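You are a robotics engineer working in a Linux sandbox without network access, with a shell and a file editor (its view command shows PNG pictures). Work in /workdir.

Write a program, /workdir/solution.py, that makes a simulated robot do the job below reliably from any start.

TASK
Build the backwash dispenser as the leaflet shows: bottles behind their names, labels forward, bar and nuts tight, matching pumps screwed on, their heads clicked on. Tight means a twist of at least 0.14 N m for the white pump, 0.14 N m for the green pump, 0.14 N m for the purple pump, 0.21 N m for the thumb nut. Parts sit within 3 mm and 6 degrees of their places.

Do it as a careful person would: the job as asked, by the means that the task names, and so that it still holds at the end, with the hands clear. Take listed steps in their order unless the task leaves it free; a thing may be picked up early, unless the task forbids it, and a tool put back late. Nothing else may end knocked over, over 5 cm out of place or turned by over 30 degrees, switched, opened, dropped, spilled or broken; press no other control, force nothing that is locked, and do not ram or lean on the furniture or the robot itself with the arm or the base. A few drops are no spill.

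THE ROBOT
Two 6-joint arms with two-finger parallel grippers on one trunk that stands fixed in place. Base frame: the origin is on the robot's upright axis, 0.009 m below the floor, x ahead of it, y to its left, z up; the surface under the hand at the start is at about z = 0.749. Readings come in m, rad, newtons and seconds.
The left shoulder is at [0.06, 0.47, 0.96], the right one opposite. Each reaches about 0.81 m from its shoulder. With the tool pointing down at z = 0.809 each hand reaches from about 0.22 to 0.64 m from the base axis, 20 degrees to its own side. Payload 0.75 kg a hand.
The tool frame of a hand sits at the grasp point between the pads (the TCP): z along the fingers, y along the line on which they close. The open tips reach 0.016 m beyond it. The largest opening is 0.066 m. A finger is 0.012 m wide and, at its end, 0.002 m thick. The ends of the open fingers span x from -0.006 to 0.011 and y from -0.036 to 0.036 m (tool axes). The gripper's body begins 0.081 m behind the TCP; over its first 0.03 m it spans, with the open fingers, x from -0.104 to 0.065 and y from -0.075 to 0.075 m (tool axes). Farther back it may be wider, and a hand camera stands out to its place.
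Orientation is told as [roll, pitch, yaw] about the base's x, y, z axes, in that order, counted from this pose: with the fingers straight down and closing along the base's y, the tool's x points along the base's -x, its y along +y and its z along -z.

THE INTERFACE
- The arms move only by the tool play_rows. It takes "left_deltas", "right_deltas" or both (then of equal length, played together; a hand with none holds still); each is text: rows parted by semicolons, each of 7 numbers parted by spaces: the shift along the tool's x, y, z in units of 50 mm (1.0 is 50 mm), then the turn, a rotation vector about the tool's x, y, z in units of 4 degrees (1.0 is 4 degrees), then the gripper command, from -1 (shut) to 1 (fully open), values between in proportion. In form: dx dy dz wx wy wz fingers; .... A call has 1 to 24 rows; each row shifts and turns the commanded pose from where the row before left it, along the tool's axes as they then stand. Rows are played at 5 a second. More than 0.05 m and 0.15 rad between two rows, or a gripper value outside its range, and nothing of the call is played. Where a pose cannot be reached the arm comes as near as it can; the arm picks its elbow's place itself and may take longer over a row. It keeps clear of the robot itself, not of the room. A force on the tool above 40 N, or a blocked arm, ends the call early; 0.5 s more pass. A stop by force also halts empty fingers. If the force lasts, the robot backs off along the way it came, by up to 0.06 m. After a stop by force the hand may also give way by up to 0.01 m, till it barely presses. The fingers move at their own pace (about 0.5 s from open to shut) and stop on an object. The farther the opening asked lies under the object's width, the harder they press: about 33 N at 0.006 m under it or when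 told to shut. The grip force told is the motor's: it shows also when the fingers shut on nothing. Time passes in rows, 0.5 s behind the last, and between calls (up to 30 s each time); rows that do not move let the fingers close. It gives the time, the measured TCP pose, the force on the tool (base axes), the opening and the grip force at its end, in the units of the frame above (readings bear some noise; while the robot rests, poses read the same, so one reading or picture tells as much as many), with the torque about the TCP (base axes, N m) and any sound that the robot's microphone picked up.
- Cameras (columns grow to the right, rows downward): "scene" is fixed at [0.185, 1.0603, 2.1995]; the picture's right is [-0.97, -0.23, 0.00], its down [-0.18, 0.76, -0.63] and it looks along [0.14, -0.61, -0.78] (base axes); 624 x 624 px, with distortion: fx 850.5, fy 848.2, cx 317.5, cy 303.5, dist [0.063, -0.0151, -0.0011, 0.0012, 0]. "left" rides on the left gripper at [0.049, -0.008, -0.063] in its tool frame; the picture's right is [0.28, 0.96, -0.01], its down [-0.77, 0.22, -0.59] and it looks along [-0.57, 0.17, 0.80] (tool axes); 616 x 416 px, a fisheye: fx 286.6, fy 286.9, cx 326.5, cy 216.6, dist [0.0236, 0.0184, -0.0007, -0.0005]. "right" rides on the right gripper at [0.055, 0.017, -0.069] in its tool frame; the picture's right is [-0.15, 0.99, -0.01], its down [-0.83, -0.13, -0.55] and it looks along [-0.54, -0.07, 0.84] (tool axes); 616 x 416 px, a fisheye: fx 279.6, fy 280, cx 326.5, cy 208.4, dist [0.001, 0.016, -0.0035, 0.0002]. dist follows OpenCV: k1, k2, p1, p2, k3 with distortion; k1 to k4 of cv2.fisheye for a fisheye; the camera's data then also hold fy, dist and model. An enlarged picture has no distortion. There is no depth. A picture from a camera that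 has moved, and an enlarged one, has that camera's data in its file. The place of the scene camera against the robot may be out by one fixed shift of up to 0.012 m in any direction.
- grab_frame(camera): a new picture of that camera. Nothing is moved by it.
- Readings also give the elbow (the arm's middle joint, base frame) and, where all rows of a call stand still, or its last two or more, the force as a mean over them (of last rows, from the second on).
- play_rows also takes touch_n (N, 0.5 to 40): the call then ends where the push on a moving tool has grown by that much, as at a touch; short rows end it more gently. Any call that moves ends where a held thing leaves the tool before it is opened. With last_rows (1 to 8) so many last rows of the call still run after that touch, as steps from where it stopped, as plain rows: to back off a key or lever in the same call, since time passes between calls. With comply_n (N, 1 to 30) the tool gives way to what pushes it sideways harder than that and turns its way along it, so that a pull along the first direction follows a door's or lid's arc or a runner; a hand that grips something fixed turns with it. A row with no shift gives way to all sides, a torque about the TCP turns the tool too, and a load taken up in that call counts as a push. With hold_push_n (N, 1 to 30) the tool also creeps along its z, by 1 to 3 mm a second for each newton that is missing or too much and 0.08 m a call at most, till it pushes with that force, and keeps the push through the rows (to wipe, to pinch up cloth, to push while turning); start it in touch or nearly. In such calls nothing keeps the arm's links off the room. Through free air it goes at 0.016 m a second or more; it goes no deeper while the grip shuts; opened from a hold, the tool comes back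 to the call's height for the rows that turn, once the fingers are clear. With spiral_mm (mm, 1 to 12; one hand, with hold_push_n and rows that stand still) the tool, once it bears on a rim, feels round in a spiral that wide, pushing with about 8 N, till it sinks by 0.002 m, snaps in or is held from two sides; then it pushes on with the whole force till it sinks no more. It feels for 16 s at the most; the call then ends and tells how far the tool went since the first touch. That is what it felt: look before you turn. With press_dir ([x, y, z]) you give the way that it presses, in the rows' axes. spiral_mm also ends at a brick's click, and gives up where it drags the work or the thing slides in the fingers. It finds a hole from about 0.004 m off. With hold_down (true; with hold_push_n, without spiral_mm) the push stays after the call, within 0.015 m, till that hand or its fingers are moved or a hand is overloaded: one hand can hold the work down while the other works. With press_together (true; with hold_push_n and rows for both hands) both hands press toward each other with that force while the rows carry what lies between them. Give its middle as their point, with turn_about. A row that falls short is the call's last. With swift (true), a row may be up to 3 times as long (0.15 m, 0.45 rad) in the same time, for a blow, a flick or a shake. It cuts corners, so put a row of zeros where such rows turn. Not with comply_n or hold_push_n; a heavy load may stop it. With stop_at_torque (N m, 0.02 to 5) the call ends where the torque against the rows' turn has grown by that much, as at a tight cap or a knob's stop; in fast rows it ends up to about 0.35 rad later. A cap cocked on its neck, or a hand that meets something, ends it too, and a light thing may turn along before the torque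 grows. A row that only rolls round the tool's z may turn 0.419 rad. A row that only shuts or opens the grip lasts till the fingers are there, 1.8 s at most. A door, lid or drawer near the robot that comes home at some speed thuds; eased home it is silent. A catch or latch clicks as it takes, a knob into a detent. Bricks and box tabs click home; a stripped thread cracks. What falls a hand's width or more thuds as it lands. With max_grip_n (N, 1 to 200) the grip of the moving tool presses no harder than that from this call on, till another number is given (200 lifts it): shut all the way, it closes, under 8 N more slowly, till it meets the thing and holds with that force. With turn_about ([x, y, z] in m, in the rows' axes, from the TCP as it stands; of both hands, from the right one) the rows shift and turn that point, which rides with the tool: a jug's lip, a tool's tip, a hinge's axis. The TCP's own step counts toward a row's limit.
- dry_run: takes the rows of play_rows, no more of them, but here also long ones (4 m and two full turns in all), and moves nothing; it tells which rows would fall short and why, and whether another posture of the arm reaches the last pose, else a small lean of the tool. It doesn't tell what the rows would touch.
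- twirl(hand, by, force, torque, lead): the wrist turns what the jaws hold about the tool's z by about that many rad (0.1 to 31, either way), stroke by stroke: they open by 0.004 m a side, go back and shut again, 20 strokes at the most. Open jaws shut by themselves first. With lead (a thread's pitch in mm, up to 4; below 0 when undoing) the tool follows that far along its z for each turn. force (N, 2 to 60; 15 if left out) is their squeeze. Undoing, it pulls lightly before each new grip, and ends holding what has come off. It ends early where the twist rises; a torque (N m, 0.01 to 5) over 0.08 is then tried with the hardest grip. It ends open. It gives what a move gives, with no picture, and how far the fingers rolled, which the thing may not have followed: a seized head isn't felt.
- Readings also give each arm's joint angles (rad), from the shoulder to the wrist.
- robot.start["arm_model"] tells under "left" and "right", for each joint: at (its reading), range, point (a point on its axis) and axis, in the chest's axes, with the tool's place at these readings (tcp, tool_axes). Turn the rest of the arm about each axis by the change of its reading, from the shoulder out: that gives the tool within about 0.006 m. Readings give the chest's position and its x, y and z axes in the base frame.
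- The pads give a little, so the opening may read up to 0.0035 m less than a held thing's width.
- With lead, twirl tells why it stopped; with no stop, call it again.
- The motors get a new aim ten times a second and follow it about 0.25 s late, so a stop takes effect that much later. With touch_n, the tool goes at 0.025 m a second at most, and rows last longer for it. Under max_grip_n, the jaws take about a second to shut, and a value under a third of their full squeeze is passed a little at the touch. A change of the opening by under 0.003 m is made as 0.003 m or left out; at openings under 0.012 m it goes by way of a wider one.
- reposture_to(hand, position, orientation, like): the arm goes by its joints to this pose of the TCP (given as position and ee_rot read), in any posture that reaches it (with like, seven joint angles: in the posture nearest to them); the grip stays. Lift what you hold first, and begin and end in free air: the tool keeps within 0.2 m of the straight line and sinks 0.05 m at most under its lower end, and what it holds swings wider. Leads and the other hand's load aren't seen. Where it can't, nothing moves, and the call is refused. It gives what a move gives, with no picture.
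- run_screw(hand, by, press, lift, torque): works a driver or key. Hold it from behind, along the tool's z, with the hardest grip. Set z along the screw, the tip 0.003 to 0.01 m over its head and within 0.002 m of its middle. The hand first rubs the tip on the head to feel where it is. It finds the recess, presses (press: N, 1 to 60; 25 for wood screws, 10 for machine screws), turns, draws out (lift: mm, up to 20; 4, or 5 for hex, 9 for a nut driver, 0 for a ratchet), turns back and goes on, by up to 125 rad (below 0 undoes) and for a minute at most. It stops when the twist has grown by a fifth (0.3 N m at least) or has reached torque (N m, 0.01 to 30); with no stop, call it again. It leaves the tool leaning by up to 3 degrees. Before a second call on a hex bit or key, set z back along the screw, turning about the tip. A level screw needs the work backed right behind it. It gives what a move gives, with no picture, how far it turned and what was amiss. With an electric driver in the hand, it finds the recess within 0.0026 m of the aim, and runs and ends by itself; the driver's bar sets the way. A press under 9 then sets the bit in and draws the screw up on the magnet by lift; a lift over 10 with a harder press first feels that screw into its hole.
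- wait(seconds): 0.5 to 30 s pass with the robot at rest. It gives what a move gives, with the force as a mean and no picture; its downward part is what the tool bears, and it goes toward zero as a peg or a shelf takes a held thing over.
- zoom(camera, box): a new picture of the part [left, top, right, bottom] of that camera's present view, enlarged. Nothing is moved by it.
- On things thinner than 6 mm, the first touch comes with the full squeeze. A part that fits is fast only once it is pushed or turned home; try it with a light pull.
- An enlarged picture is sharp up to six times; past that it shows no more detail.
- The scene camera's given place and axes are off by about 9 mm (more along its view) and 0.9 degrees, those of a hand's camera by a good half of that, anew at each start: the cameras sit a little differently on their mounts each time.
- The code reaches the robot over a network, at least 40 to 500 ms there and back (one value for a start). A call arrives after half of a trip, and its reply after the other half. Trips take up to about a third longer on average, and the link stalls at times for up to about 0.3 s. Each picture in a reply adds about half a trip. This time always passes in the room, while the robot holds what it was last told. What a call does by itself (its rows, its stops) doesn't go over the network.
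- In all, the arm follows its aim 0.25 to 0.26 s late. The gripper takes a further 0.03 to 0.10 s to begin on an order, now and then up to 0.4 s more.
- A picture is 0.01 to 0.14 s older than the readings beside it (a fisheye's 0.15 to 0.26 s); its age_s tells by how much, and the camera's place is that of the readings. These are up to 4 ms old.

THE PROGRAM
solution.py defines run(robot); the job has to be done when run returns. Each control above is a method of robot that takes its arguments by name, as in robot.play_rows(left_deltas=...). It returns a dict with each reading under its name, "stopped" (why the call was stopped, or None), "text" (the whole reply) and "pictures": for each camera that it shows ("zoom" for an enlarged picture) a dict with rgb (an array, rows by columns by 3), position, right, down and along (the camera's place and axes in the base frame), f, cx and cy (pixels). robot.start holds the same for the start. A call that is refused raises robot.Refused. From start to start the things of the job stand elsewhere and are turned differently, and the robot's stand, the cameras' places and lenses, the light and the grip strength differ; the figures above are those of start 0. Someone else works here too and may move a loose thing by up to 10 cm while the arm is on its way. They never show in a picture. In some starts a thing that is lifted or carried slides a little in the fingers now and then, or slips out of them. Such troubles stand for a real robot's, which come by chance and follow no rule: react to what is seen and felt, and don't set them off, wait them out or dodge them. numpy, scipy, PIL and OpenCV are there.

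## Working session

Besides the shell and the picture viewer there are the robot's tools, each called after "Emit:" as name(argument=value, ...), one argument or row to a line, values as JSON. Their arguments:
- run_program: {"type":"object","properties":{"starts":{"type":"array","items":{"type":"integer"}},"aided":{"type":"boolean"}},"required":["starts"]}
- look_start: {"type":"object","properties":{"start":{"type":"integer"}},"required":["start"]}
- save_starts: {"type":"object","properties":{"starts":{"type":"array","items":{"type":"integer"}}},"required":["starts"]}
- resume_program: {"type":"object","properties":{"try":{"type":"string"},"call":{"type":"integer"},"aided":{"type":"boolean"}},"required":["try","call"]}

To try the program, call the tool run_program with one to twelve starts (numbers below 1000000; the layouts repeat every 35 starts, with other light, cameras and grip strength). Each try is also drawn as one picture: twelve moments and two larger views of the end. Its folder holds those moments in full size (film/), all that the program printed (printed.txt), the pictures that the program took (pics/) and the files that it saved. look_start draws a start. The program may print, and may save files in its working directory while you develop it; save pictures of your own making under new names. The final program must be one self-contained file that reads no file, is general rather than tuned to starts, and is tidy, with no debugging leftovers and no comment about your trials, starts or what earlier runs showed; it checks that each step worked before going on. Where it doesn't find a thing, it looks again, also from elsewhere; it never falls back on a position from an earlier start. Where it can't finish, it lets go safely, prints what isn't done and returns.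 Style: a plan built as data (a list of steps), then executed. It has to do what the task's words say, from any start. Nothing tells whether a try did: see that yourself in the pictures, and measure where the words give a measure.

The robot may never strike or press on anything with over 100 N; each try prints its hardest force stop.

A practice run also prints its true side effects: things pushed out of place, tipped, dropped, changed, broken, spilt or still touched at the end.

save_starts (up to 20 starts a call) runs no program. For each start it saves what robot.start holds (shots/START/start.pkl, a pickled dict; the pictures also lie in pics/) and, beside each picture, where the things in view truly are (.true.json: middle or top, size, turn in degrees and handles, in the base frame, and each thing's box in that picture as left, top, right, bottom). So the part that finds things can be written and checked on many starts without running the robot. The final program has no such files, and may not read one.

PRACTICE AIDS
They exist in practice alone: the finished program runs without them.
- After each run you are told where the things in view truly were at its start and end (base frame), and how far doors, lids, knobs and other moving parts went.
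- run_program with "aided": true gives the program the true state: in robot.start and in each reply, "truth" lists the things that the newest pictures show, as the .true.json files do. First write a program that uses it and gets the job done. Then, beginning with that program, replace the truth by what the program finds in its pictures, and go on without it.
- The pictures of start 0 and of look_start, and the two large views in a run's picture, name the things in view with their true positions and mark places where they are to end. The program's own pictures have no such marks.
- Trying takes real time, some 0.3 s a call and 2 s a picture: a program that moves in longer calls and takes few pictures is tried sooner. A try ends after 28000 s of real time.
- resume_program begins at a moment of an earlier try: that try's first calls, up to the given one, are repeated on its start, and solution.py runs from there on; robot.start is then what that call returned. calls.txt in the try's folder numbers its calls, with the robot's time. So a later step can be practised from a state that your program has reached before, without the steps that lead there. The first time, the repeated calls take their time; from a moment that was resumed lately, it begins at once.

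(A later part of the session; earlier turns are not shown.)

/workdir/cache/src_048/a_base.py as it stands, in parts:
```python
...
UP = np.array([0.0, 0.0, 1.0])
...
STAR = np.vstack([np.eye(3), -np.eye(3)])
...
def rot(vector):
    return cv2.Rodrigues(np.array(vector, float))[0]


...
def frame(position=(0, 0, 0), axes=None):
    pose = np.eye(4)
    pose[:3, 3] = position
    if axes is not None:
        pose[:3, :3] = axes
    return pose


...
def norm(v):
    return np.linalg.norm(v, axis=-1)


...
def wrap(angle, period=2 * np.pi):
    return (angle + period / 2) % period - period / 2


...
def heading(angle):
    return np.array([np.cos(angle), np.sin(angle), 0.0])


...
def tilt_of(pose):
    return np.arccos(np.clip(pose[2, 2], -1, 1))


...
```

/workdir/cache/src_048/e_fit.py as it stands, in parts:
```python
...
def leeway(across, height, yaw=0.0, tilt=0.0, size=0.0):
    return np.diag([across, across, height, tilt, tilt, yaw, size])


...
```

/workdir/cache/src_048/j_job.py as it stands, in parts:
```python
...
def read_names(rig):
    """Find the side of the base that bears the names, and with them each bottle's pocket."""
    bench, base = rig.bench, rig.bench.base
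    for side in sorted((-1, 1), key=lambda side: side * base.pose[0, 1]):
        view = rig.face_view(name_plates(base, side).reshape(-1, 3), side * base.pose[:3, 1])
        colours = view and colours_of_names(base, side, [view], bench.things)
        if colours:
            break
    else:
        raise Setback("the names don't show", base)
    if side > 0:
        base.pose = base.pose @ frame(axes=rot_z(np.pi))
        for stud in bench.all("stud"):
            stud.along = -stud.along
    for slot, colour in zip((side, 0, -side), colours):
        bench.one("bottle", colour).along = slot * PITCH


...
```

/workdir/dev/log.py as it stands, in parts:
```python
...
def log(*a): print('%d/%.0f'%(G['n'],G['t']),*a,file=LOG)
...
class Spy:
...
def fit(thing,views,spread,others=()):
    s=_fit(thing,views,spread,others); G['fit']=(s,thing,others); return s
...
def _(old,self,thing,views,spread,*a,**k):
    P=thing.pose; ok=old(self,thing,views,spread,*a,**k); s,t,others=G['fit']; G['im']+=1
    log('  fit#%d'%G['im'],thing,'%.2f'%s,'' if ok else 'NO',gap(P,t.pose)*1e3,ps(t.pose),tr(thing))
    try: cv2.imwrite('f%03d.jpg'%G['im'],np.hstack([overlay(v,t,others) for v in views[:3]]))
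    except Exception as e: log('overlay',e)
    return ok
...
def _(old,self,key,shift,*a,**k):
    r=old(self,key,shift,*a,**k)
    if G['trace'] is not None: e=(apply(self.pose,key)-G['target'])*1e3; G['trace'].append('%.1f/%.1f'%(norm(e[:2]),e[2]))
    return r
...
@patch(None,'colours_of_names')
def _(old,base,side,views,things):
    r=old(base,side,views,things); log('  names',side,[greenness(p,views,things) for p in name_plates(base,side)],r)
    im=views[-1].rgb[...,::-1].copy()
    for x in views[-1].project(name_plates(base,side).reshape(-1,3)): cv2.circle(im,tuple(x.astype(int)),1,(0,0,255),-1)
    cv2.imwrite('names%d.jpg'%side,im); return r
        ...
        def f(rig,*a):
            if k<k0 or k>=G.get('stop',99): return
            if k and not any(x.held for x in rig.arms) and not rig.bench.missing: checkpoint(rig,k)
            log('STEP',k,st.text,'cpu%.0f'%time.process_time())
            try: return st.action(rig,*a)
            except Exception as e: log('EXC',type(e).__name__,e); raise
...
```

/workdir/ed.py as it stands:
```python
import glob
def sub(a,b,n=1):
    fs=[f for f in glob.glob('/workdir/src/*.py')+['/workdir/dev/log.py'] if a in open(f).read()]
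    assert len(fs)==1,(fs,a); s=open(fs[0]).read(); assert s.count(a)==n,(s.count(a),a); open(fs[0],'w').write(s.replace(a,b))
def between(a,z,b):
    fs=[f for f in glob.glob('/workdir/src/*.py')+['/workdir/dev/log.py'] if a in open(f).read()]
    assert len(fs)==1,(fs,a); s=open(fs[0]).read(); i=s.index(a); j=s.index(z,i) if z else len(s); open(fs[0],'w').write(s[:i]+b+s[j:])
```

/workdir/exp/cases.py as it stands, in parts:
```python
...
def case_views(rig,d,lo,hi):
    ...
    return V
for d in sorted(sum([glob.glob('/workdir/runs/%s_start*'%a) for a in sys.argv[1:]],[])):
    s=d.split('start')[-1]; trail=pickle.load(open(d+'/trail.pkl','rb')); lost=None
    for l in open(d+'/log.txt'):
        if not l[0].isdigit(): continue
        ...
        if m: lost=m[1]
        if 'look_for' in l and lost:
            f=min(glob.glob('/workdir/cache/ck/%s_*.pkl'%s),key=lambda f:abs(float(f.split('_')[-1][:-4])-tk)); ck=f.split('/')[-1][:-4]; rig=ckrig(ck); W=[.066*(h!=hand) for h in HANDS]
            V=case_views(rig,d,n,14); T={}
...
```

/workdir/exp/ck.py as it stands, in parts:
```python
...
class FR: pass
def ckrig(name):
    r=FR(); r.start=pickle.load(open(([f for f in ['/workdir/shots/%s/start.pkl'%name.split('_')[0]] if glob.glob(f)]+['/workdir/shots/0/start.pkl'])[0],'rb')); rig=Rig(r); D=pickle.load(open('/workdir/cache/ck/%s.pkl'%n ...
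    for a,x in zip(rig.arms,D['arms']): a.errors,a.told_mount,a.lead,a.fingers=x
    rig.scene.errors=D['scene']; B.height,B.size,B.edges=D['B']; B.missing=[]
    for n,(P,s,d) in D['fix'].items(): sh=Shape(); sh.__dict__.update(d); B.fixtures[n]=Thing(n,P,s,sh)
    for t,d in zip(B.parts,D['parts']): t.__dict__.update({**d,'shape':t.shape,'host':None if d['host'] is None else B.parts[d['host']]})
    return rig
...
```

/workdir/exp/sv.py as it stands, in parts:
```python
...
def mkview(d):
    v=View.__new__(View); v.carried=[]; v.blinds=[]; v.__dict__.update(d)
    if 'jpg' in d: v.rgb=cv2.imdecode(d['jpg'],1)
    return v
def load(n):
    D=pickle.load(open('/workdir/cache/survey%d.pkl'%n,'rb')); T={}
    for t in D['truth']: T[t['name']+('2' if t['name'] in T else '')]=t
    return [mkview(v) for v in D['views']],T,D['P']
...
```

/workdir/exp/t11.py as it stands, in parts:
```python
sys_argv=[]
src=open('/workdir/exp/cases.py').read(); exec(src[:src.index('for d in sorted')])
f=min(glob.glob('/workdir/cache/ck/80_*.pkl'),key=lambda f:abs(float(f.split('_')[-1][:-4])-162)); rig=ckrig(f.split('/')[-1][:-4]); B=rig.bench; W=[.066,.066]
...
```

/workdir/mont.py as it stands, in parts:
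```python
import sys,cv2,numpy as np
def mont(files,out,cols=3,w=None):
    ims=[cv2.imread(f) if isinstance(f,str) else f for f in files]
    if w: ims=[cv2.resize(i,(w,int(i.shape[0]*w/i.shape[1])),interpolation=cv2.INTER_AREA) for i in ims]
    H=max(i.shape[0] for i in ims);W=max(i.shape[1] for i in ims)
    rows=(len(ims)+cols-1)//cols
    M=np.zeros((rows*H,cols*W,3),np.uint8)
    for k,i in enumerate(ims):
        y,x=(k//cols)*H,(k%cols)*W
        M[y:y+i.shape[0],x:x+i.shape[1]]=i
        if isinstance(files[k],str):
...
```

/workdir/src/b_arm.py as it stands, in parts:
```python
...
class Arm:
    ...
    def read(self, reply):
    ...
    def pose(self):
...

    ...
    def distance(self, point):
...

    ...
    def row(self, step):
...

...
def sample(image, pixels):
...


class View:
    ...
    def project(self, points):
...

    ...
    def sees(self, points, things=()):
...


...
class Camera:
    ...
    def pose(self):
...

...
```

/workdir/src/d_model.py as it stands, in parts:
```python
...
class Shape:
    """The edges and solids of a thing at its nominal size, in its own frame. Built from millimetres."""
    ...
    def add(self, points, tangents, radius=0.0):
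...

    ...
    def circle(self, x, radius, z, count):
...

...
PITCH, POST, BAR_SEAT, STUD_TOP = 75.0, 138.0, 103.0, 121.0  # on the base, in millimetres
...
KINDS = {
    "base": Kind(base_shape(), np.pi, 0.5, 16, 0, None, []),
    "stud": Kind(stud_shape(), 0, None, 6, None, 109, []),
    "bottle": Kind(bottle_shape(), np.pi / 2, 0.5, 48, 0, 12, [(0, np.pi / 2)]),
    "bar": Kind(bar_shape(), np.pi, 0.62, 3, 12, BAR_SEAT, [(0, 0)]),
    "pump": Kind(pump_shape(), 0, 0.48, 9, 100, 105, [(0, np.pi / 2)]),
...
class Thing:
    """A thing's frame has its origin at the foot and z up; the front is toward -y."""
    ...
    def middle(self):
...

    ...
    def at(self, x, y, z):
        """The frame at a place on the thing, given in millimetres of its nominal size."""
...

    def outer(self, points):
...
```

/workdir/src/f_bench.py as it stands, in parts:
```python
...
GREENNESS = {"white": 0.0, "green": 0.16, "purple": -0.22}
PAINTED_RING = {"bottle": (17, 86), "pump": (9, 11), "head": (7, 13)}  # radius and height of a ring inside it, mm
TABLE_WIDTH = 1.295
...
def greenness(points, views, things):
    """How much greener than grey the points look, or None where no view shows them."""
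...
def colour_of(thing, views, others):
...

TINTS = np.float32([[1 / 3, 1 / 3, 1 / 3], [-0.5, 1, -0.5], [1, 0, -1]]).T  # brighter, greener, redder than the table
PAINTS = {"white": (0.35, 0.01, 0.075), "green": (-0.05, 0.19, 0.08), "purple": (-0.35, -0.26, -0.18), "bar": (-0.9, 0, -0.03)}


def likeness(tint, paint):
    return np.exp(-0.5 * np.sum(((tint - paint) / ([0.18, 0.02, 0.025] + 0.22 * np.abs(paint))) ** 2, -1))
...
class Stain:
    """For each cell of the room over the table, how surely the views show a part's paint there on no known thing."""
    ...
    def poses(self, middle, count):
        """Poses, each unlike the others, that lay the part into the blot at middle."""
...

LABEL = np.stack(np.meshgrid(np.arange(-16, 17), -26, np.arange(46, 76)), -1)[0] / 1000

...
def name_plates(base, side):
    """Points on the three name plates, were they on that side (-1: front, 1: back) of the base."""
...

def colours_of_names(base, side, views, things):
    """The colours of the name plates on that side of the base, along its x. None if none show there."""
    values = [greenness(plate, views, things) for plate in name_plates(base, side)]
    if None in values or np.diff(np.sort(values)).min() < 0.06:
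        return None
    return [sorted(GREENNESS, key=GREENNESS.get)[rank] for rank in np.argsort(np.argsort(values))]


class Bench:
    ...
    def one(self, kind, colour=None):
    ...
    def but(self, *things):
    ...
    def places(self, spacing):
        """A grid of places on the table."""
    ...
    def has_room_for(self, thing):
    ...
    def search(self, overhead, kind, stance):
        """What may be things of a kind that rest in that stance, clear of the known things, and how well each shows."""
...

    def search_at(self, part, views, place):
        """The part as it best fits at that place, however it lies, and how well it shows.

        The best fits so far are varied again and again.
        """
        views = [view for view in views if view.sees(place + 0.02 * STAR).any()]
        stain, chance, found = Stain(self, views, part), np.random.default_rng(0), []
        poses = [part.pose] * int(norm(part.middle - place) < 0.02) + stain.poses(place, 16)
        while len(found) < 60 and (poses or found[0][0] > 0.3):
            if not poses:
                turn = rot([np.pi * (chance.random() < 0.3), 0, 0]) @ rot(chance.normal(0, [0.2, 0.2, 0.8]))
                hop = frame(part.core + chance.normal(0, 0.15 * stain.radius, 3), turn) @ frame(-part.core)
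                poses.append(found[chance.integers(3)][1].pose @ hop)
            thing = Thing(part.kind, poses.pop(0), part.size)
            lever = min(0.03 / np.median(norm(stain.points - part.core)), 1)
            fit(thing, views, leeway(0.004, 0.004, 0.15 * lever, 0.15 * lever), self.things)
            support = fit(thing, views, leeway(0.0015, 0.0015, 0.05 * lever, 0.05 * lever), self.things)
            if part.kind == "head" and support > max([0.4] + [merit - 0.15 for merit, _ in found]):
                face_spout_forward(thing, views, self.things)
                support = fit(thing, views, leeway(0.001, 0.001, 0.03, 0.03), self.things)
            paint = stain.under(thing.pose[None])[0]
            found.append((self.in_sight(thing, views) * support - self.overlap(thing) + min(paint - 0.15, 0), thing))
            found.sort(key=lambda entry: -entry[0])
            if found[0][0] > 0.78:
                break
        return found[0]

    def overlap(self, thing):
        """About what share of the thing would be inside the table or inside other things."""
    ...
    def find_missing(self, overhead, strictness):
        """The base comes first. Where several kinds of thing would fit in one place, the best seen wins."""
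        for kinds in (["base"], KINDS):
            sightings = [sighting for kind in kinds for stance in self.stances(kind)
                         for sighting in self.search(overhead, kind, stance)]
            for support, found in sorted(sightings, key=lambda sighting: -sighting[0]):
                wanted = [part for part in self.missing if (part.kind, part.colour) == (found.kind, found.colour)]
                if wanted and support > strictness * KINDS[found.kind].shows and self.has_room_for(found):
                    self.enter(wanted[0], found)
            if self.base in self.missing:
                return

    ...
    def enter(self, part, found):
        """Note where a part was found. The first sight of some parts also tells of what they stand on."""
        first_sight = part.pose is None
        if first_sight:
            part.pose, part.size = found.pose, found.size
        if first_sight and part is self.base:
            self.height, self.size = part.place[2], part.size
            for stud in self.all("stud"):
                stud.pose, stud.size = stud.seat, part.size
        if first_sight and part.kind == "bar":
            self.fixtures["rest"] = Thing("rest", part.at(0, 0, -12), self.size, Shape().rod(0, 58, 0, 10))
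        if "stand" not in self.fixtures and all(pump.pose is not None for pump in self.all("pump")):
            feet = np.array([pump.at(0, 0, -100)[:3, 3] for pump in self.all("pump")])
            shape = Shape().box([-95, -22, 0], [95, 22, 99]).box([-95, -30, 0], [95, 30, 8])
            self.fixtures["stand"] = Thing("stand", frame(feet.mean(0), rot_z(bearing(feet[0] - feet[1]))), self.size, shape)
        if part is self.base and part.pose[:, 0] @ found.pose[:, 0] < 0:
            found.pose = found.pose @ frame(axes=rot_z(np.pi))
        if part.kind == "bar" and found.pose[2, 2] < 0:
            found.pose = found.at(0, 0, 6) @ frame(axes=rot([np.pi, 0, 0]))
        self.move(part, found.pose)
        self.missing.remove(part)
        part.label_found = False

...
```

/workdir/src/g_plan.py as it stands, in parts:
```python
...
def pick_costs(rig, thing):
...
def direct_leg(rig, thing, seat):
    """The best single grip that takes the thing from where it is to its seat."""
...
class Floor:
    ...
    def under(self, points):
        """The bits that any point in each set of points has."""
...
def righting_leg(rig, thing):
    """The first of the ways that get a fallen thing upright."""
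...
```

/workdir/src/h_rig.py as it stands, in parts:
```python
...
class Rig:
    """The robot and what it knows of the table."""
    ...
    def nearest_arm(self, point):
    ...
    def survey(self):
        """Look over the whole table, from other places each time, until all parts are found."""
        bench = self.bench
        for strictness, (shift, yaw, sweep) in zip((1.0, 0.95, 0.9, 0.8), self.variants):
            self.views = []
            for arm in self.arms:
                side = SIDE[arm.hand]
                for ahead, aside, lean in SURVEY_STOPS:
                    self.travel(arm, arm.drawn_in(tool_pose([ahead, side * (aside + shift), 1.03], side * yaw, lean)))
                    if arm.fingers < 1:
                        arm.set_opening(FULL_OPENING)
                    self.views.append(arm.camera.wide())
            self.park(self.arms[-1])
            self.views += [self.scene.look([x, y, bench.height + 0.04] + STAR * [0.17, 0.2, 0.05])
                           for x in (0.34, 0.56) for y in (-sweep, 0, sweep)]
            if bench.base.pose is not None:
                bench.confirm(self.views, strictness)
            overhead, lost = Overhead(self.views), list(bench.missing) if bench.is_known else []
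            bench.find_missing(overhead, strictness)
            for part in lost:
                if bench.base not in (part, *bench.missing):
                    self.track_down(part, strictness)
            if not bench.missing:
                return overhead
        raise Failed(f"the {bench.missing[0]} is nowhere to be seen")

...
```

```bash
cd /workdir && grep -n 'if thing.kind == "bottle" else turn' src/g_plan.py; cat > exp/t13.py <<'E'
src=open('/workdir/exp/cases.py').read(); exec(src[:src.index('for d in sorted')])
np.set_printoptions(precision=2)
seen=set(); R=[]
for d in sorted(glob.glob('/workdir/runs/04[5789]_start*')):
    s=d.split('start')[-1]
    if s in seen: continue
    seen.add(s); L=[l for l in open(d+'/log.txt') if ' STEP 1 ' in l]
    if not L: continue
    t=float(L[0].split()[0].split('/')[1]); f=min(glob.glob('/workdir/cache/ck/%s_*.pkl'%s),key=lambda f:abs(float(f.split('_')[-1][:-4])-t)); rig=ckrig(f.split('/')[-1][:-4]); B=rig.bench; W=[.066,.066]
    n=int([l for l in open(d+'/log.txt') if 'look_for' in l][0].split('/')[0]); V=case_views(rig,d,n,14)
    tab=[greenness(B.places(.04),[v],B.things) for v in V]; row=[]
    for c in GREENNESS:
        for k in PAINTED_RING:
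            p=B.one(k,c); ring=p.outer(Shape().circle(0,*PAINTED_RING[k],12).points)
            vals=np.concatenate([sample(v.log,v.project(ring))[v.sees(ring,B.but(p))]@[-.5,1,-.5]-(g or 0) for v,g in zip(V,tab)])
            row.append((greenness(ring,V,B.but(p)),np.median(vals)))
    R.append(row); print(s,np.array([np.median([g for g in tab[a:b] if g is not None]) for a,b in((0,4),(4,8),(8,14))]),end=' ')
R=np.array(R); print()
for j in 0,1: print(R[...,j].min(0),R[...,j].mean(0),R[...,j].max(0),sep='\n')
E
timeout 550 python3 exp/t13.py
```

```text
241:        turns = [turn - wrap(turn, kind.period) if thing.kind == "bottle" else turn]
68 [-0.07 -0.07 -0.06] 69 [0.01 0.   0.01] 70 [0. 0. 0.] 71 [0.04 0.04 0.05] 72 [-0.01 -0.    0.01] 73 [-0.02  0.01  0.01] 75 [0.01 0.01 0.01] 77 [ 0.   -0.01 -0.  ] 78 [-0.03 -0.04 -0.05] 79 [0.03 0.03 0.03] 80 [0.02 0.03 0.02] 81 [-0.04 -0.04 -0.05] 82 [-0.03 -0.03 -0.04] 83 [-0.01 -0.   -0.01] 84 [ 0.01 -0.01  0.01] 85 [0.03 0.02 0.01] 86 [-0.03 -0.   -0.03] 87 [-0.03 -0.04 -0.04] 88 [-0.   -0.   -0.02] 89 [-0.07 -0.08 -0.07] Traceback (most recent call last):
  File "/workdir/exp/t13.py", line 10, in <module>
    n=int([l for l in open(d+'/log.txt') if 'look_for' in l][0].split('/')[0]); V=case_views(rig,d,n,14)
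                                                                                  ~~~~~~~~~~^^^^^^^^^^^^
  File "<string>", line 12, in case_views
  File "<string>", line 513, in __init__
  File "<string>", line 546, in pose
  File "<string>", line 229, in pose
  File "<string>", line 225, in pose_at
TypeError: unsupported operand type(s) for +: 'NoneType' and 'float'
```

```bash
cd /workdir && python3 - <<'E'
s=open('exp/t13.py').read()
s=s.replace("; V=case_views(rig,d,n,14)\n","\n    try: V=case_views(rig,d,n,14)\n    except TypeError: continue\n").replace("; print(s,np.array","; 0 and print(s,np.array")
open('exp/t13.py','w').write(s)
E
timeout 550 python3 exp/t13.py; grep -n "greenness\|colour_of\|GREENNESS" src/*.py dev/*.py | cut -c1-170
```

```text
[-0.08 -0.09 -0.09 -0.04  0.1   0.07 -0.38 -0.36 -0.36]
[ 0.   -0.   -0.    0.18  0.19  0.18 -0.29 -0.28 -0.26]
[ 0.06  0.08  0.06  0.27  0.27  0.25 -0.23 -0.23 -0.19]
[-0.01 -0.01  0.    0.    0.18  0.14 -0.34 -0.31 -0.34]
[ 0.01  0.01  0.02  0.2   0.21  0.19 -0.28 -0.26 -0.24]
[ 0.03  0.03  0.04  0.23  0.24  0.23 -0.2  -0.21 -0.16]
src/f_bench.py:5:GREENNESS = {"white": 0.0, "green": 0.16, "purple": -0.22}
src/f_bench.py:11:def greenness(points, views, things):
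src/f_bench.py:18:def colour_of(thing, views, others):
src/f_bench.py:22:    value = greenness(thing.outer(ring), views, others) or 0.0
src/f_bench.py:23:    return min(GREENNESS, key=lambda colour: abs(GREENNESS[colour] - value))
src/f_bench.py:177:    values = [greenness(plate, views, things) for plate in name_plates(base, side)]
src/f_bench.py:180:    return [sorted(GREENNESS, key=GREENNESS.get)[rank] for rank in np.argsort(np.argsort(values))]
src/f_bench.py:192:        self.parts += [Thing(kind, colour=colour) for kind in PAINTED_RING for colour in GREENNESS]
src/f_bench.py:265:                thing.colour = colour_of(thing, overhead.views, self.things)
src/j_job.py:136:    *(Step(f"stand the {colour} bottle behind its name", stand_bottle, (colour,)) for colour in GREENNESS),
src/j_job.py:139:    *(Step(f"screw the {colour} pump tight", fit_pump, (colour,)) for colour in GREENNESS),
src/j_job.py:140:    *(Step(f"click the {colour} head on", fit_head, (colour,)) for colour in GREENNESS),
dev/log.py:107:    r=old(base,side,views,things); log('  names',side,[greenness(p,views,things) for p in name_plates(base,side)],r)
```

```bash
cd /workdir && cat > /tmp/e.py <<'E'
from ed import *
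sub('''GREENNESS = {"white": 0.0, "green": 0.16, "purple": -0.22}''','''GREENNESS = {"white": 0.01, "green": 0.18, "purple": -0.22}  # beyond that of the table''')
between('def greenness(points','TINTS =','''def greenness(points, view, things):
    """How much greener than grey each of the points looks that the view shows."""
    return sample(view.log, view.project(points))[view.sees(points, things)] @ TINTS[:, 1]


''')
sub('''TINTS = np.float32([[1 / 3, 1 / 3, 1 / 3], [-0.5, 1, -0.5], [1, 0, -1]]).T  # brighter, greener, redder than the table
PAINTS = {"white": (0.35, 0.01, 0.075), "green": (-0.05, 0.19, 0.08), "purple": (-0.35, -0.26, -0.18), "bar": (-0.9, 0, -0.03)}


''','')
sub('''PAINTED_RING = {''','''TINTS = np.float32([[1 / 3, 1 / 3, 1 / 3], [-0.5, 1, -0.5], [1, 0, -1]]).T  # brighter, greener, redder than the table
PAINTS = {"white": (0.35, 0.01, 0.075), "green": (-0.05, 0.19, 0.08), "purple": (-0.35, -0.26, -0.18),
          "bar": (-0.9, 0, -0.03)}
PAINTED_RING = {''')
between('def colours_of_names','    return [sorted(GREENNESS','''def colours_of_names(base, side, view, things):
    """The colours of the name plates on that side of the base, along its x. None if none show there."""
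    values = [np.median(greenness(plate, view, things)) for plate in name_plates(base, side)]
    if not np.diff(np.sort(values)).min() > 0.06:
        return None
''')
sub('colours_of_names(base, side, [view], bench.things)','colours_of_names(base, side, view, bench.things)')
sub('''                thing.colour = colour_of(thing, overhead.views, self.things)
''','''                thing.colour = self.colour_of(thing, overhead.views) if kind in PAINTED_RING else None
''')
sub('''    def search_at(self, part''','''    def colour_of(self, thing, views):
        """The thing's colour. The table shows what cast the light and each camera give."""
        ring, values = thing.outer(Shape().circle(0, *PAINTED_RING[thing.kind], 12).points), [0.0]
        for view in views:
            if len(table := greenness(self.places(0.03), view, self.things)) > 10:
                values.extend(greenness(ring, view, self.things) - np.median(table))
        return min(GREENNESS, key=lambda colour: abs(GREENNESS[colour] - np.median(values)))

    def search_at(self, part''')
sub('''def _(old,base,side,views,things):
    r=old(base,side,views,things); log('  names',side,[greenness(p,views,things) for p in name_plates(base,side)],r)''','''def _(old,base,side,view,things):
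    views=[view]; r=old(base,side,view,things); log('  names',side,['%.2f'%np.median(greenness(p,view,things)) for p in name_plates(base,side)],r)''')
E
PYTHONPATH=. python3 /tmp/e.py; cat >> exp/ck.py <<'E'
def rcrig(name):
    f=name if '/' in name else sorted(glob.glob('/workdir/cache/rc/%s*.pkl'%name))[0]; D=pickle.load(open(f,'rb'))
    r=FR(); r.start=pickle.load(open('/workdir/shots/0/start.pkl','rb')); rig=Rig(r); B=rig.bench
    for a,x in zip(rig.arms,D['arms']): a.errors,a.told_mount,a.lead,a.fingers=x
    rig.scene.errors=D['scene']; B.height,B.size,B.edges=D['B']; B.missing=[B.parts[k] for k in D['missing']]
    for n,(P,s,d) in D['fix'].items(): sh=Shape(); sh.__dict__.update(d); B.fixtures[n]=Thing(n,P,s,sh)
    for t,d in zip(B.parts,D['parts']): t.__dict__.update({**d,'shape':t.shape,'host':None if d['host'] is None else B.parts[d['host']]})
    return rig,[mkview(v) for v in D['views']],D
E
cat > exp/t14.py <<'E'
exec(open('/workdir/exp/ck.py').read())
done=set()
for f in sorted(glob.glob('/workdir/cache/rc/%s*_rl.pkl'%sys.argv[1]),key=lambda f:[int(x) for x in f.split('/')[-1].split('_')[:3]]):
    D=pickle.load(open(f,'rb')); key=(f.split('/')[-1].split('_')[1],D['part'])
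    if key in done: continue
    done.add(key); rig,V,D=rcrig(f); B=rig.bench; p=B.parts[D['part']]; t0=time.time()
    try: l=righting_leg(rig,p); out='%s cost %.1f to tilt %.0f'%(l.arm.hand,l.cost,np.degrees(tilt_of(l.goal)))
    except Setback as e: out='NONE'
    o=min(B.but(p),key=lambda o:o.distance(p.middle[None])[0])
    print(f.split('/')[-1][:-7],p,np.int_((p.middle-UP*B.height)*1e3),'axis',p.pose[:3,2],'r%.2f'%rig.nearest_arm(p.middle).distance(p.middle),'near',o,'%.0f'%(1e3*o.distance(p.middle[None])[0]),out,'%.0fs'%(time.time()-t0),flush=True)
E
timeout 550 python3 exp/t14.py 049
```

```text
049_5_523 purple bottle [519 363  25] axis [-0.4 -0.9  0. ] r0.47 near rest 46 left cost 2.0 to tilt 0 1s
049_5_1065 green pump [489 -23  16] axis [ 0.7 -0.7 -0. ] r0.62 near base 99 NONE 1s
049_5_1704 purple head [ 551 -340    9] axis [ 0. -0. -1.] r0.51 near stand 28 right cost 13.9 to tilt 180 5s
049_10_263 white bottle [352 208  25] axis [-0.9  0.5 -0. ] r0.39 near rest 36 left cost 6.8 to tilt 90 1s
049_10_526 green bottle [301 151  30] axis [-1.  -0.1  0. ] r0.40 near rest 21 left cost 6.7 to tilt 90 1s
049_10_1387 green pump [396 -47  15] axis [-0.7  0.7 -0. ] r0.54 near base 20 right cost 7.1 to tilt 90 1s
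049_10_1749 purple head [249 -42  10] axis [-0.5  0.9  0.1] r0.47 near base 13 NONE 2s
049_21_148 green head [ 520 -197    9] axis [ 0. -0. -1.] r0.54 near stand 58 right cost 13.8 to tilt 180 4s
049_21_998 nut [ 270 -463    5] axis [ 0.  0. -1.] r0.21 near rest 100 right cost 8.7 to tilt 90 9s
049_21_2312 purple pump [625 -67  14] axis [-0. -1.  0.] r0.69 near leaflet 19 NONE 1s
049_23_152 white head [225 -93   8] axis [-0. -0. -1.] r0.41 near robot 75 right cost 13.9 to tilt 180 4s
049_23_1087 nut [ 323 -179   12] axis [ 0.7 -0.7  0. ] r0.39 near nut 71 right cost 6.8 to tilt 90 2s
049_23_1476 white pump [ 385 -180   14] axis [-0.3 -1.   0. ] r0.44 near base 37 right cost 6.7 to tilt 90 1s
049_23_1712 green pump [ 478 -145   15] axis [-0.5  0.9 -0. ] r0.53 near base 43 right cost 7.0 to tilt 90 1s
049_23_1950 purple pump [ 294 -107   14] axis [-0.9  0.4 -0. ] r0.43 near base 56 right cost 4.3 to tilt 0 1s
049_27_751 purple bottle [604 243  27] axis [-0.7 -0.8 -0. ] r0.59 near rest 59 left cost 2.6 to tilt 0 1s
049_28_943 nut [250 346  12] axis [ 1. -0. -0.] r0.23 near robot 77 left cost 1.9 to tilt 0 1s
049_28_1718 purple pump [ 318 -285   14] axis [-0.9  0.3 -0. ] r0.32 near purple head 82 right cost 2.1 to tilt 0 1s
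049_28_1944 green head [702 123  58] axis [-0.5  0.4 -0.7] r0.73 near leaflet 12 left cost 13.0 to tilt 85 1s
049_30_292 white head [ 375 -218   12] axis [-1.  -0.3  0.1] r0.40 near nut 16 right cost 7.5 to tilt 85 2s
049_30_484 purple head [ 428 -128   10] axis [-0. -0. -1.] r0.50 near robot 100 left cost 10.5 to tilt 85 5s
049_30_1526 white pump [581 -20  17] axis [-1. -0. -0.] r0.69 near leaflet 87 right cost 3.0 to tilt 0 1s
049_32_898 white pump [ 423 -193   17] axis [ 1.   0.1 -0. ] r0.46 near base 22 right cost 3.0 to tilt 1 1s
049_32_1514 green head [ 472 -445   10] axis [ 0. -0. -1.] r0.41 near robot 100 right cost 8.7 to tilt 85 4s
049_33_627 nut [ 403 -164    4] axis [-0. -0. -1.] r0.46 near nut 54 right cost 9.5 to tilt 90 9s
049_33_1107 white pump [ 523 -158   14] axis [ 0.9  0.5 -0. ] r0.56 near rest 96 right cost 6.8 to tilt 90 1s
049_33_1657 purple head [ 433 -172   10] axis [0.6 0.8 0.1] r0.48 near base 95 right cost 6.6 to tilt 85 1s
049_34_826 purple pump [540 117  16] axis [-1.  -0.1 -0. ] r0.60 near rest 85 left cost 2.1 to tilt 0 1s
049_34_1073 white head [315  79 119] axis [-1.   0.1  0.1] r0.47 near nut 14 NONE 1s
```

```bash
cd /workdir && for s in 5 10 21 23 27 28 29 30 32 33 34; do echo "== $s"; W=150 N=400 ./lg 049 $s 0 9999 'DROP|search#' | awk '{k=$3 $4 int(substr($5,2)/8)} /DROP/{n=0; next} {n++; if(n<=2)print}' | sed -E 's/\.[0-9]([] ])/\1/g; s/search//' | awk '!s[$(NF-5) $(NF-4)]++'; done
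```

```text
== 5
523 #55 purple bottle [519 362 773] v18 0.60 [540 406 772] y154 t89 T[521 353 772] y155 t90 13s
709 #92 bar [430 314 762] v18 0.80 [430 314 759] y86 t0 T[436 314 762] y86 t0 1s
823 #112 nut [433 -190 756] v18 0.68 [433 -190 747] y59 t0 T[438 -191 753] y3 t0 30s
1065 #147 green pump [489. -26 761] v18 0.62 [482 -17 763] y47 t90 T[469 -2 762] y48 t90 17s
1382 #206 white head [814. -664. 799] v18 0.05 [809 -668. 830] y165 t6 T[370 -118 912] y98 t32 2s
1704 #228 purple head [551 -340 756] v18 0.68 [551 -340 767] y-141 t178 T[563 -351 757] y-142 t180 88s
== 10
263 #27 white bottle [352 208 759] v18 0.61 [393 184 759] y154 t90 T[342 216 759] y-120 t90 17s
493 #72 green bottle [301 152 763] v18 0.43 [348 155 764] y94 t90 T[289 153 764] y-85 t90 15s
949 #144 nut [510. 624. 774] v18 0.27 [461 656 746] y-6 t101 2s
950 #145 nut [338. 180. 742] v15 0.11 [331 182 743] y3 t143 3s
1323 #183 green pump [642. -20. 770] v15 0.01 [638 -16 787] y-56 t95 3s
1324 #184 green pump [614. 76. 770] v15 -0.31 [615 84 784] y128 t122 3s
1749 #255 purple head [249 -42 745.] v18 0.58 [254 -51 743] y-166 t83 78s
== 21
148 #18 green head [520 -197 748] v18 0.59 [520 -197 760] y-25 t179 T[522 -186 747] y-25 t180 121s
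339 #52 nut [421. -155 742] v18 0.58 [418 -154 740] y-19 t1 T[415 -153 744] y-65 t0 15s
899 #119 nut [270 -463 745] v18 0.54 [270 -464 752] y-156 t178 T[267 -463 744] y131 t180 11s
912 #120 nut [734. 568. 776] v18 0.09 [740 577. 829] y-100 t24 T[468 -172 744] y-162 t0 2s
2142 #275 green pump [686. -136. 776] v15 -0.38 [674 -119. 812] y172 t99 T[762 45 13] y9 t90 1s
2312 #301 purple pump [625 -67 754] v18 0.60 [625 -58 754] y-3 t89 T[623 -32 753] y-2 t90 8s
== 23
136 #17 nut [312 -262 744] v18 0.73 [312 -262 736.] y-51 t0 T[308 -260 742] y-89 t0 17s
152 #18 white head [225 -93 745] v22 0.64 [225 -93 754] y-156 t179 T[225 -101 745] y-156 t180 73s
337 #52 green bottle [432 76 780] v18 0.64 [431 77. 735] y3 t0 T[427 79 791] y-176 t0 16s
746 #105 bar [346. 200. 755] v18 0.77 [347. 193 750] y-73 t170 T[342 198 747] y-74 t3 14s
915 #128 nut [322. -176. 751] v18 0.58 [316 -174. 748] y-130 t88 T[317 -176 748] y-133 t90 17s
1320 #205 nut [383 -215 743] v18 0.72 [383 -215 736] y-80 t0 T[380 -213 742] y-142 t0 19s
1429 #223 white pump [810. -656. 775] v17 0.09 [797 -675 767] y80 t157 T[391 -148 750] y-16 t89 2s
1712 #278 green pump [478 -145 751.] v18 0.67 [482 -153 750] y32 t90 T[491 -171 751] y31 t90 21s
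1950 #322 purple pump [295. -107 750] v18 0.61 [302 -111 750] y-116 t91 T[319 -119 751] y64 t90 15s
== 27
164 #16 nut [363 -191 744] v18 0.59 [363 -190 735] y163 t0 T[363 -189 739] y-109 t0 12s
175 #17 nut [674. 668. 784.] v18 0.17 [669 674 803] y40 t112 T[420 -134 739] y-106 t0 3s
336 #41 nut [452 -151 744] v18 0.64 [452 -151 736.] y-103 t1 T[452 -149 739] y-108 t0 23s
681 #83 purple bottle [566. 276. 764.] v18 0.46 [622 259 762.] y85 t76 T[578 276 771] y111 t80 10s
715 #85 purple bottle [606. 284. 764.] v18 0.43 [636 294 763] y111 t79 T[595 238 759] y140 t90 12s
== 28
283 #32 white bottle [521 381 796] v18 0.62 [522. 381 750] y13 t0 T[523 378 805] y-77 t0 13s
707 #93 nut [466. -676. 763] v18 0.17 [468 -680 747] y64 t24 T[440 -122 864] y-55 t0 3s
1361 #151 white pump [266. 68. 763] v15 -0.00 [272 69 764] y83 t89 T[180 -175 45] y172 t55 3s
1718 #193 purple pump [319 -285 766] v18 0.62 [326 -288 766] y-109 t90 T[345 -299 765] y-110 t90 18s
1943 #231 green head [507 -429 762.] v18 0.56 [514 -422 761.] y-20 t84 T[509 -440 758] y-31 t85 91s
== 29
132 #16 bar [270. 252. 758] v18 0.57 [277 270 754] y-137 t153 T[337 321 746] y43 t18 9s
== 30
139 #16 bar [474. 180. 767] v18 0.03 [470 186 765] y124 t5 T[400 291 759] y-56 t6 6s
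227 #34 white head [375 -218 760] v18 0.54 [386 -214 758] y-79 t88 T[373 -207 754] y-88 t85 73s
484 #72 purple head [428 -128 757.] v18 0.75 [428 -128 768] y105 t178 T[418 -131 756] y106 t180 97s
1003 #141 bar [374. 332. 767] v18 0.83 [381 327 769] y114 t175 T[394 302 760] y-66 t4 1s
1493 #217 white pump [582 -19 763] v18 0.32 [591 -19 764] y92 t90 T[618 -19 762] y92 t90 23s
1815 #281 purple pump [350. -80. 895] v18 0.52 [342 -84 876] y142 t0 T[342 -83 849] y97 t0 16s
1924 #299 green head [722. 64. 775] v15 -1.00 [720 72 784] y-100 t143 T[337 34 870] y-81 t0 1s
== 32
898 #121 white pump [424 -193. 758] v18 0.54 [414 -194 759] y97 t90 T[392 -202 757] y-83 t90 21s
1147 #174 green pump [722. -4. 785] v18 0.17 [723 15 788] y168 t71 T[345 -24 845] y44 t0 4s
1304 #192 purple pump [810. -108. 761] v18 -0.25 [773 -83 805.] y-41 t115 T[689 162 760] y-174 t90 1s
1514 #206 green head [472 -445 751] v18 0.72 [472 -445 763] y124 t178 T[466 -456 751] y125 t180 57s
== 33
627 #78 nut [403 -164 753] v18 0.63 [403 -164. 761] y128 t178 T[408 -162 756] y-171 t180 21s
754 #110 nut [390. -464. 760] v18 0.51 [391. -469 761] y-174 t90 T[397 -462 763] y2 t90 15s
1107 #166 white pump [523 -158 764] v18 0.56 [516 -162. 763] y116 t91 T[499 -171 765] y118 t90 17s
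1338 #217 green pump [507 -368 853] v18 0.45 [507 -368 844] y24 t0 T[513 -366 822] y72 t0 12s
1657 #262 purple head [433 -173. 760] v18 0.58 [427 -180 758] y131 t86 T[445 -176 758] y128 t85 79s
== 34
170 #20 bar [384 341 735] v18 0.84 [384 341 732] y176 t0 T[386 345 736] y178 t0 1s
826 #106 purple pump [540 118 750] v18 0.66 [549 118 749] y81 t90 T[578 128 748] y-81 t90 18s
1072 #153 white head [302. 108. 741] v15 0.10 [309 108 742] y86 t91 T[322 93 853] y124 t85 6s
```

```bash
cd /workdir && for d in runs/0{3[5-9],40,41,42,44,47,48}_start*; do [ -f $d/log.txt ] && ! grep -q DROP $d/log.txt && grep -q slipped $d/log.txt && { echo "== $d"; grep -B4 'EXC Setback.*slipped' $d/log.txt | sed -E 's/ +/ /g' | cut -c1-130 | grep -E 'grasp|slipped|!!' ; }; done 2>/dev/null | head -70
```

```text
== runs/037_start51
449/615 grasp w40.1 g33 [547. 427. 763.8] T[552 429 748] y179 t0
453/620 !! stopped in row 5 (left hand): the held thing left the tool; the commanded pose is now the measured one
454/622 EXC Setback the bar slipped out of the fingers
== runs/037_start53
328/444 grasp w37.8 g30 [344.8 284.7 759.8] T[347 284 751] y-68 t0
332/449 !! stopped in row 6 (left hand): the held thing left the tool; the commanded pose is now the measured one
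333/451 EXC Setback the bar slipped out of the fingers
== runs/038_start51
383/499 grasp w40.1 g33 [285.5 212. 769.6] T[290 212 761] y102 t0
387/503 !! stopped in row 1 (left hand): the held thing left the tool; the commanded pose is now the measured one
388/505 EXC Setback the bar slipped out of the fingers
490/636 grasp w25.0 g33 [ 288.1 -311.8 763.4] T[ 295 -312 752] y-61 t0
495/644 !! heard: thud | stopped in row 10 (right hand): the held thing left the tool; the commanded pose is now the measured one
496/646 EXC Setback the nut slipped out of the fingers
== runs/038_start53
297/386 grasp w20.4 g30 [492. 140.4 844.3] T[492 142 792] y-70 t0
301/392 !! stopped in row 7 (left hand): the held thing left the tool; the commanded pose is now the measured one
302/393 EXC Setback the purple bottle slipped out of the fingers
== runs/047_start85
949/1307 !! heard: thud | stopped in row 6 (right hand): the held thing left the tool; the commanded pose is now the measured one
950/1308 EXC Setback the white pump slipped out of the fingers
== runs/048_start80
130/255 grasp w24.8 g23 [308. -85. 752.2] T[305 -88 741] y-107 t0
134/261 !! stopped in row 7 (right hand): the held thing left the tool; the commanded pose is now the measured one
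135/263 EXC Setback the nut slipped out of the fingers
== runs/048_start87
718/934 grasp w43.6 g32 [496.2 400. 769. ] T[491 404 750] y38 t0
720/936 !! stopped in row 1 (left hand): the held thing left the tool; the commanded pose is now the measured one
721/938 EXC Setback the bar slipped out of the fingers
```

```bash
cd /workdir && W=170 N=30 ./lg 049 29 100 330 'bar|look_for|DROP'; ls cache/rc | grep 049_29; n=$(grep -o 'search#[0-9]*' runs/049_start29/log.txt | head -1 | cut -d# -f2); python3 mont.py /tmp/m.jpg 1 1300 runs/049_start29/f0$n.jpg
```

```text
121 fit#4 bar 0.06 NO [0.1 1.6 -0.2 0. 0. -4.6] [395.1 426.6 737.9] y-52.8 t0.0 T[337 321 746] y43 t18
132 search#16 bar [270. 252. 758.1] v18 0.57 [277.7 270.5 754.2] y-137.0 t153.4 T[337 321 746] y43 t18 9s
146 search#17 bar [462. 192. 750.1] v18 -0.63 [456.3 203. 731.5] y24.5 t11.0 T[337 321 746] y43 t18 4s
176 fit#18 bar 0.06 NO [0.9 0.5 -0.6 0. 0. 19.7] [395.9 425.5 737.5] y-51.4 t0.0 T[337 321 746] y43 t18
184 search#19 bar [402. 380. 754.1] v18 0.52 [385.8 372.2 753.1] y-137.2 t156.0 T[337 321 746] y43 t18 13s
197 search#20 bar [534. 216. 762.1] v17 -0.52 [533.5 225.1 744.6] y34.0 t41.3 T[337 321 746] y43 t18 3s
225 fit#21 bar 0.07 NO [-0.2 0.1 -0.6 0. 0. -7.6] [394.8 425.1 737.6] y-52.9 t0.0 T[337 321 746] y43 t18
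236 search#22 bar [274. 256. 758.1] v18 0.49 [275.9 268.1 752.] y42.9 t147.7 T[337 321 746] y43 t18 10s
249 search#23 bar [394. 372. 754.1] v18 0.28 [393.6 372.5 745.3] y42.8 t18.3 T[337 321 746] y43 t18 4s
265 search#24 bar [462. 188. 758.1] v18 -0.70 [463.6 201.4 746.8] y-46.6 t177.4 T[337 321 746] y43 t18 3s
295 fit#25 bar 0.06 NO [1.2 1.7 -0.6 0. 0. -7.1] [396.2 426.7 737.5] y-52.9 t0.0 T[337 321 746] y43 t18
309 search#26 bar [270. 252. 758.1] v18 0.50 [286.8 278.8 753.3] y43.0 t151.8 T[337 321 746] y43 t18 10s
309 found bar [288.9 276.6 747.6] y43.0 t28.2 s1.062
049_29_121_sv.pkl
049_29_132_at.pkl
049_29_146_at.pkl
049_29_176_sv.pkl
049_29_184_at.pkl
049_29_197_at.pkl
049_29_225_sv.pkl
049_29_236_at.pkl
049_29_249_at.pkl
049_29_265_at.pkl
049_29_295_sv.pkl
049_29_309_at.pkl
049_29_453_sv.pkl
049_29_464_at.pkl
049_29_476_at.pkl
049_29_506_sv.pkl
049_29_518_at.pkl
049_29_582_sv.pkl
049_29_596_at.pkl
049_29_610_at.pkl
049_29_640_sv.pkl
049_29_650_at.pkl
049_29_657_at.pkl
049_29_683_sv.pkl
049_29_694_at.pkl
049_29_707_at.pkl
```

View /tmp/m.jpg

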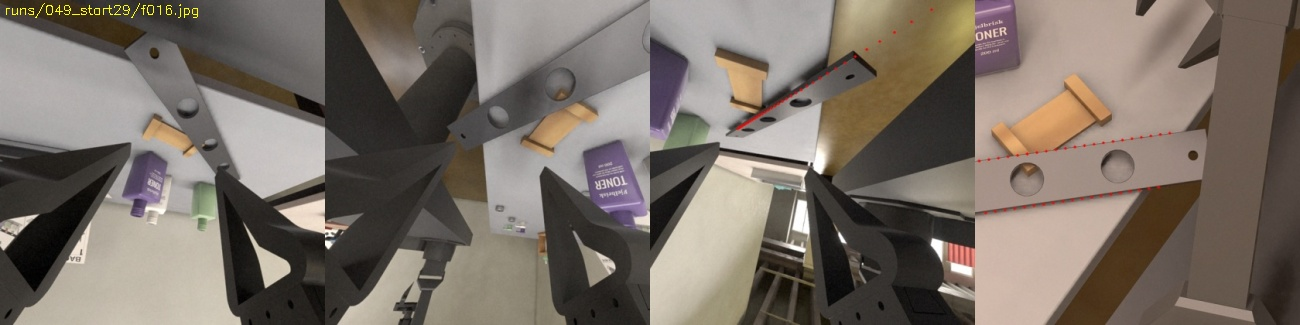

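```bash
cd /workdir && cat > /tmp/e.py <<'E'
from ed import *
between('''            if not poses:
                turn = rot([np.pi''','''            if part.kind == "head" and support >''','''            thing = Thing(part.kind, poses.pop(0) if poses else varied(found[chance.integers(3)][1], chance), part.size)
            if part.kind == "bar" and thing.pose[2, 2] < 0:  # its two faces are alike
                thing.pose = thing.at(0, 0, 6) @ frame(axes=rot([np.pi, 0, 0]))
            fit(thing, views, free_play(thing), self.things)
            support = fit(thing, views, 0.35 * free_play(thing), self.things)
''')
sub('''        if part.kind == "bar" and found.pose[2, 2] < 0:
            found.pose = found.at(0, 0, 6) @ frame(axes=rot([np.pi, 0, 0]))
''','')
sub('''LABEL = np.stack(''','''def swing_of(thing):
    """How freely the thing may be turned about each of its axes in a search: the less, the farther it reaches from it."""
    squares = np.mean((thing.shape.points - thing.core) ** 2, 0)
    return np.minimum(0.03 / np.sqrt(squares.sum() - squares), 1)


def free_play(thing):
    """The spread for fitting a thing that may lie in any way."""
    spread = leeway(0.004, 0.004)
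    spread[3:6, 3:6] = 0.15 * thing.pose[:3, :3] * swing_of(thing)
    return spread


def varied(thing, chance):
    """A pose that might have been mistaken for the thing's."""
    turn = rot([np.pi * (chance.random() < 0.3), 0, 0]) @ rot(chance.normal(0, [0.2, 0.2, 0.8]) * swing_of(thing) ** 2)
    shift = chance.normal(0, 0.003, 3) + (thing.kind == "bar") * chance.integers(-1, 2) * heading(0) * thing.size * PITCH / 1000
    return thing.pose @ frame(thing.core + shift, turn) @ frame(-thing.core)


LABEL = np.stack(''')
sub('''                if wanted and support > strictness * KINDS[found.kind].shows and self.has_room_for(found):''','''                if wanted and support > strictness * KINDS[found.kind].shows and self.has_room_for(found):''')
sub('''            bench.find_missing(overhead, strictness)
''','''            bench.find_missing(overhead, 0.7 if lost and bench.base not in lost else strictness)
''')
sub('''        turns = [turn - wrap(turn, kind.period) if thing.kind == "bottle" else turn]
''','''        turns = [turn - wrap(turn, kind.period) if thing.kind == "bottle" else turn]
        turns += [turn + aside for aside in (-0.4, -0.2, 0.2, 0.4) if not kind.period]
''')
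E
PYTHONPATH=. python3 /tmp/e.py; cat > exp/t15.py <<'E'
exec(open('/workdir/exp/ck.py').read())
for n in sys.argv[1:]:
    rig,V,D=rcrig(n+'_at'); B=rig.bench; p=B.parts[D['part']]; t0=time.time(); s,t=B.search_at(p,V,D['place']); B.enter(p,t)
    try: l=righting_leg(rig,p) if p.has_fallen else direct_leg(rig,p,p.seat); c='%.1f'%l.cost+('' if p.has_fallen else ' pick %.1f'%pick_costs(rig,p).min())
    except Setback: c='NONE'
    print(n,p,'%.2f'%s,np.int_(t.middle*1e3),'t%.0f'%np.degrees(tilt_of(t.pose)),[(np.int_(np.array(x['centre'])*1e3),x['tilt']) for x in D['truth'] if x['name'].endswith(p.kind) and (p.colour or '') in x['name']],c,'%.0fs'%(time.time()-t0),flush=True)
E
(timeout 500 python3 exp/t15.py 049_29_132 049_29_184 049_29_249 049_29_309 049_23_746 049_30_1003 049_5_1065 049_21_2312 &  timeout 500 python3 exp/t15.py 049_10_493 049_27_681 049_27_715 049_30_1493 049_33_754 049_21_899 049_32_898; wait)
```

```text
049_29_132 bar 0.55 [334 319 748] t19 [(array([337, 321, 746]), 18)] inf pick 6.9 19s
049_10_493 green bottle 0.42 [301 151 764] t90 [(array([289, 153, 764]), 90)] 6.8 27s
049_29_184 bar 0.76 [334 319 748] t18 [(array([337, 321, 746]), 18)] inf pick 6.7 21s
049_27_681 purple bottle 0.46 [573 263 774] t76 [(array([578, 276, 771]), 80)] 1.6 20s
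049_29_249 bar 0.29 [392 373 748] t18 [(array([337, 321, 746]), 18)] inf pick 3.3 7s
049_29_309 bar 0.29 [276 264 748] t19 [(array([337, 321, 746]), 18)] inf pick inf 6s
049_27_715 purple bottle 0.44 [590 276 772] t80 [(array([595, 238, 759]), 90)] 1.7 21s
049_23_746 bar 0.71 [346 195 745] t3 [(array([342, 198, 747]), 3)] 0.4 pick 0.0 23s
049_30_1003 bar 0.83 [393 301 761] t4 [(array([394, 302, 760]), 4)] 1.7 pick 1.4 2s
049_30_1493 white pump 0.32 [582 -19 763] t91 [(array([618, -19, 762]), 90)] 3.0 42s
049_5_1065 green pump 0.62 [489 -23 763] t91 [(array([469,  -2, 762]), 90)] 5.8 33s
049_21_2312 purple pump 0.60 [625 -67 754] t89 [(array([623, -32, 753]), 90)] NONE 26s
049_33_754 nut 0.51 [ 390 -461  761] t91 [(array([ 473, -148,  756]), 0), (array([ 397, -462,  763]), 90)] 2.1 32s
049_21_899 nut 0.54 [ 271 -464  743] t179 [(array([ 468, -172,  744]), 0), (array([ 267, -463,  744]), 180)] 8.7 21s
049_32_898 white pump 0.54 [ 424 -193  759] t90 [(array([ 392, -202,  757]), 90)] 2.7 27s
```

```bash
cd /workdir && cat > exp/srch.py <<'E'
import glob,re,sys,numpy as np,collections
R=collections.defaultdict(list)
for d in glob.glob('/workdir/runs/%s_start*'%sys.argv[1]):
    for l in open(d+'/log.txt'):
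        m=re.search(r'(\d+)/\d+ +search#\d+ (?:\w+ )?(\w+) \[(.*?)\] v\d+ (\S+) \[(.*?)\] y\S+ t(\S+) (?:T\[(.*?)\] y\S+ t(\d+))?',l)
        if m:
            k=m[2]; ok=bool(m[7]) and np.linalg.norm(np.array(m[5].split(),float)-np.array(m[7].split(),float))<dict(bottle=80,bar=20,nut=20,head=30,pump=45)[k] and (abs(float(m[6])-int(m[8]))<15 or k=='bar')
            R[k,ok].append((float(m[4]),d.split('start')[-1]+'_'+m[1]))
for (k,ok),v in sorted(R.items()): print(k,ok,len(v),*['%.2f(%s)'%x for x in sorted(v,reverse=not ok)[:6]])
E
python3 exp/srch.py 049; cat > /tmp/a.py <<'E'
exec(open('/workdir/exp/ck.py').read())
ims=[]
for n in '049_30_1493 049_10_493 049_29_132 049_33_754'.split():
    rig,V,D=rcrig(n+'_at'); B=rig.bench; p=B.parts[D['part']]; s,t=B.search_at(p,V,D['place']); V=[v for v in V if v.sees(D['place']+.02*STAR).any()]
    print(n,'%.2f %.2f %.2f'%(s,B.overlap(t),Stain(B,V,p).under(t.pose[None])[0]),['%.2f'%fit(t,[v],leeway(1e-5,1e-5),B.things) for v in V])
E
timeout 500 python3 /tmp/a.py
```

```text
bar False 20 0.83(30_1003) 0.78(30_154) 0.66(29_518) 0.63(29_707) 0.61(29_464) 0.59(29_650)
bar True 3 0.77(23_746) 0.80(5_709) 0.84(34_170)
bottle False 3 0.19(10_495) -0.12(10_496) -0.18(10_494)
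bottle True 8 0.43(10_493) 0.43(27_715) 0.46(27_681) 0.58(27_751) 0.60(5_523) 0.61(10_263)
head False 29 0.61(28_1944) 0.58(10_1749) 0.41(30_228) 0.19(5_1592) 0.18(5_1633) 0.18(30_240)
head True 11 0.54(30_227) 0.56(28_1943) 0.58(33_1657) 0.59(21_148) 0.62(28_1989) 0.62(34_1073)
nut False 128 0.49(21_1946) 0.45(28_786) 0.45(21_1625) 0.45(21_1442) 0.44(21_1787) 0.43(21_1103)
nut True 23 0.42(21_1849) 0.45(21_1918) 0.46(21_1340) 0.47(21_1414) 0.47(21_1685) 0.48(21_1165)
pump False 59 0.53(10_1387) 0.25(32_1166) 0.22(10_1340) 0.17(32_1147) 0.09(28_1434) 0.09(28_1391)
pump True 13 0.32(30_1493) 0.45(33_1338) 0.48(32_1181) 0.52(30_1815) 0.54(32_898) 0.56(33_1107)
049_30_1493 0.32 0.00 -0.06 ['0.58', '0.57', '0.44', '0.44', '0.58', '0.56', '0.50', '0.52', '0.57', '0.63', '0.41', '0.47']
049_10_493 0.42 0.15 0.84 ['0.59', '0.18', '0.71', '0.69', '0.48', '0.62', '0.55', '0.56']
049_29_132 0.55 0.00 -0.04 ['0.66', '0.85', '0.71', '0.61', '0.78', '0.82', '0.71']
049_33_754 0.51 0.00 0.95 ['0.37', '0.51', '0.50', '0.59', '0.63', '0.30', '0.62', '0.62', '0.00']
```

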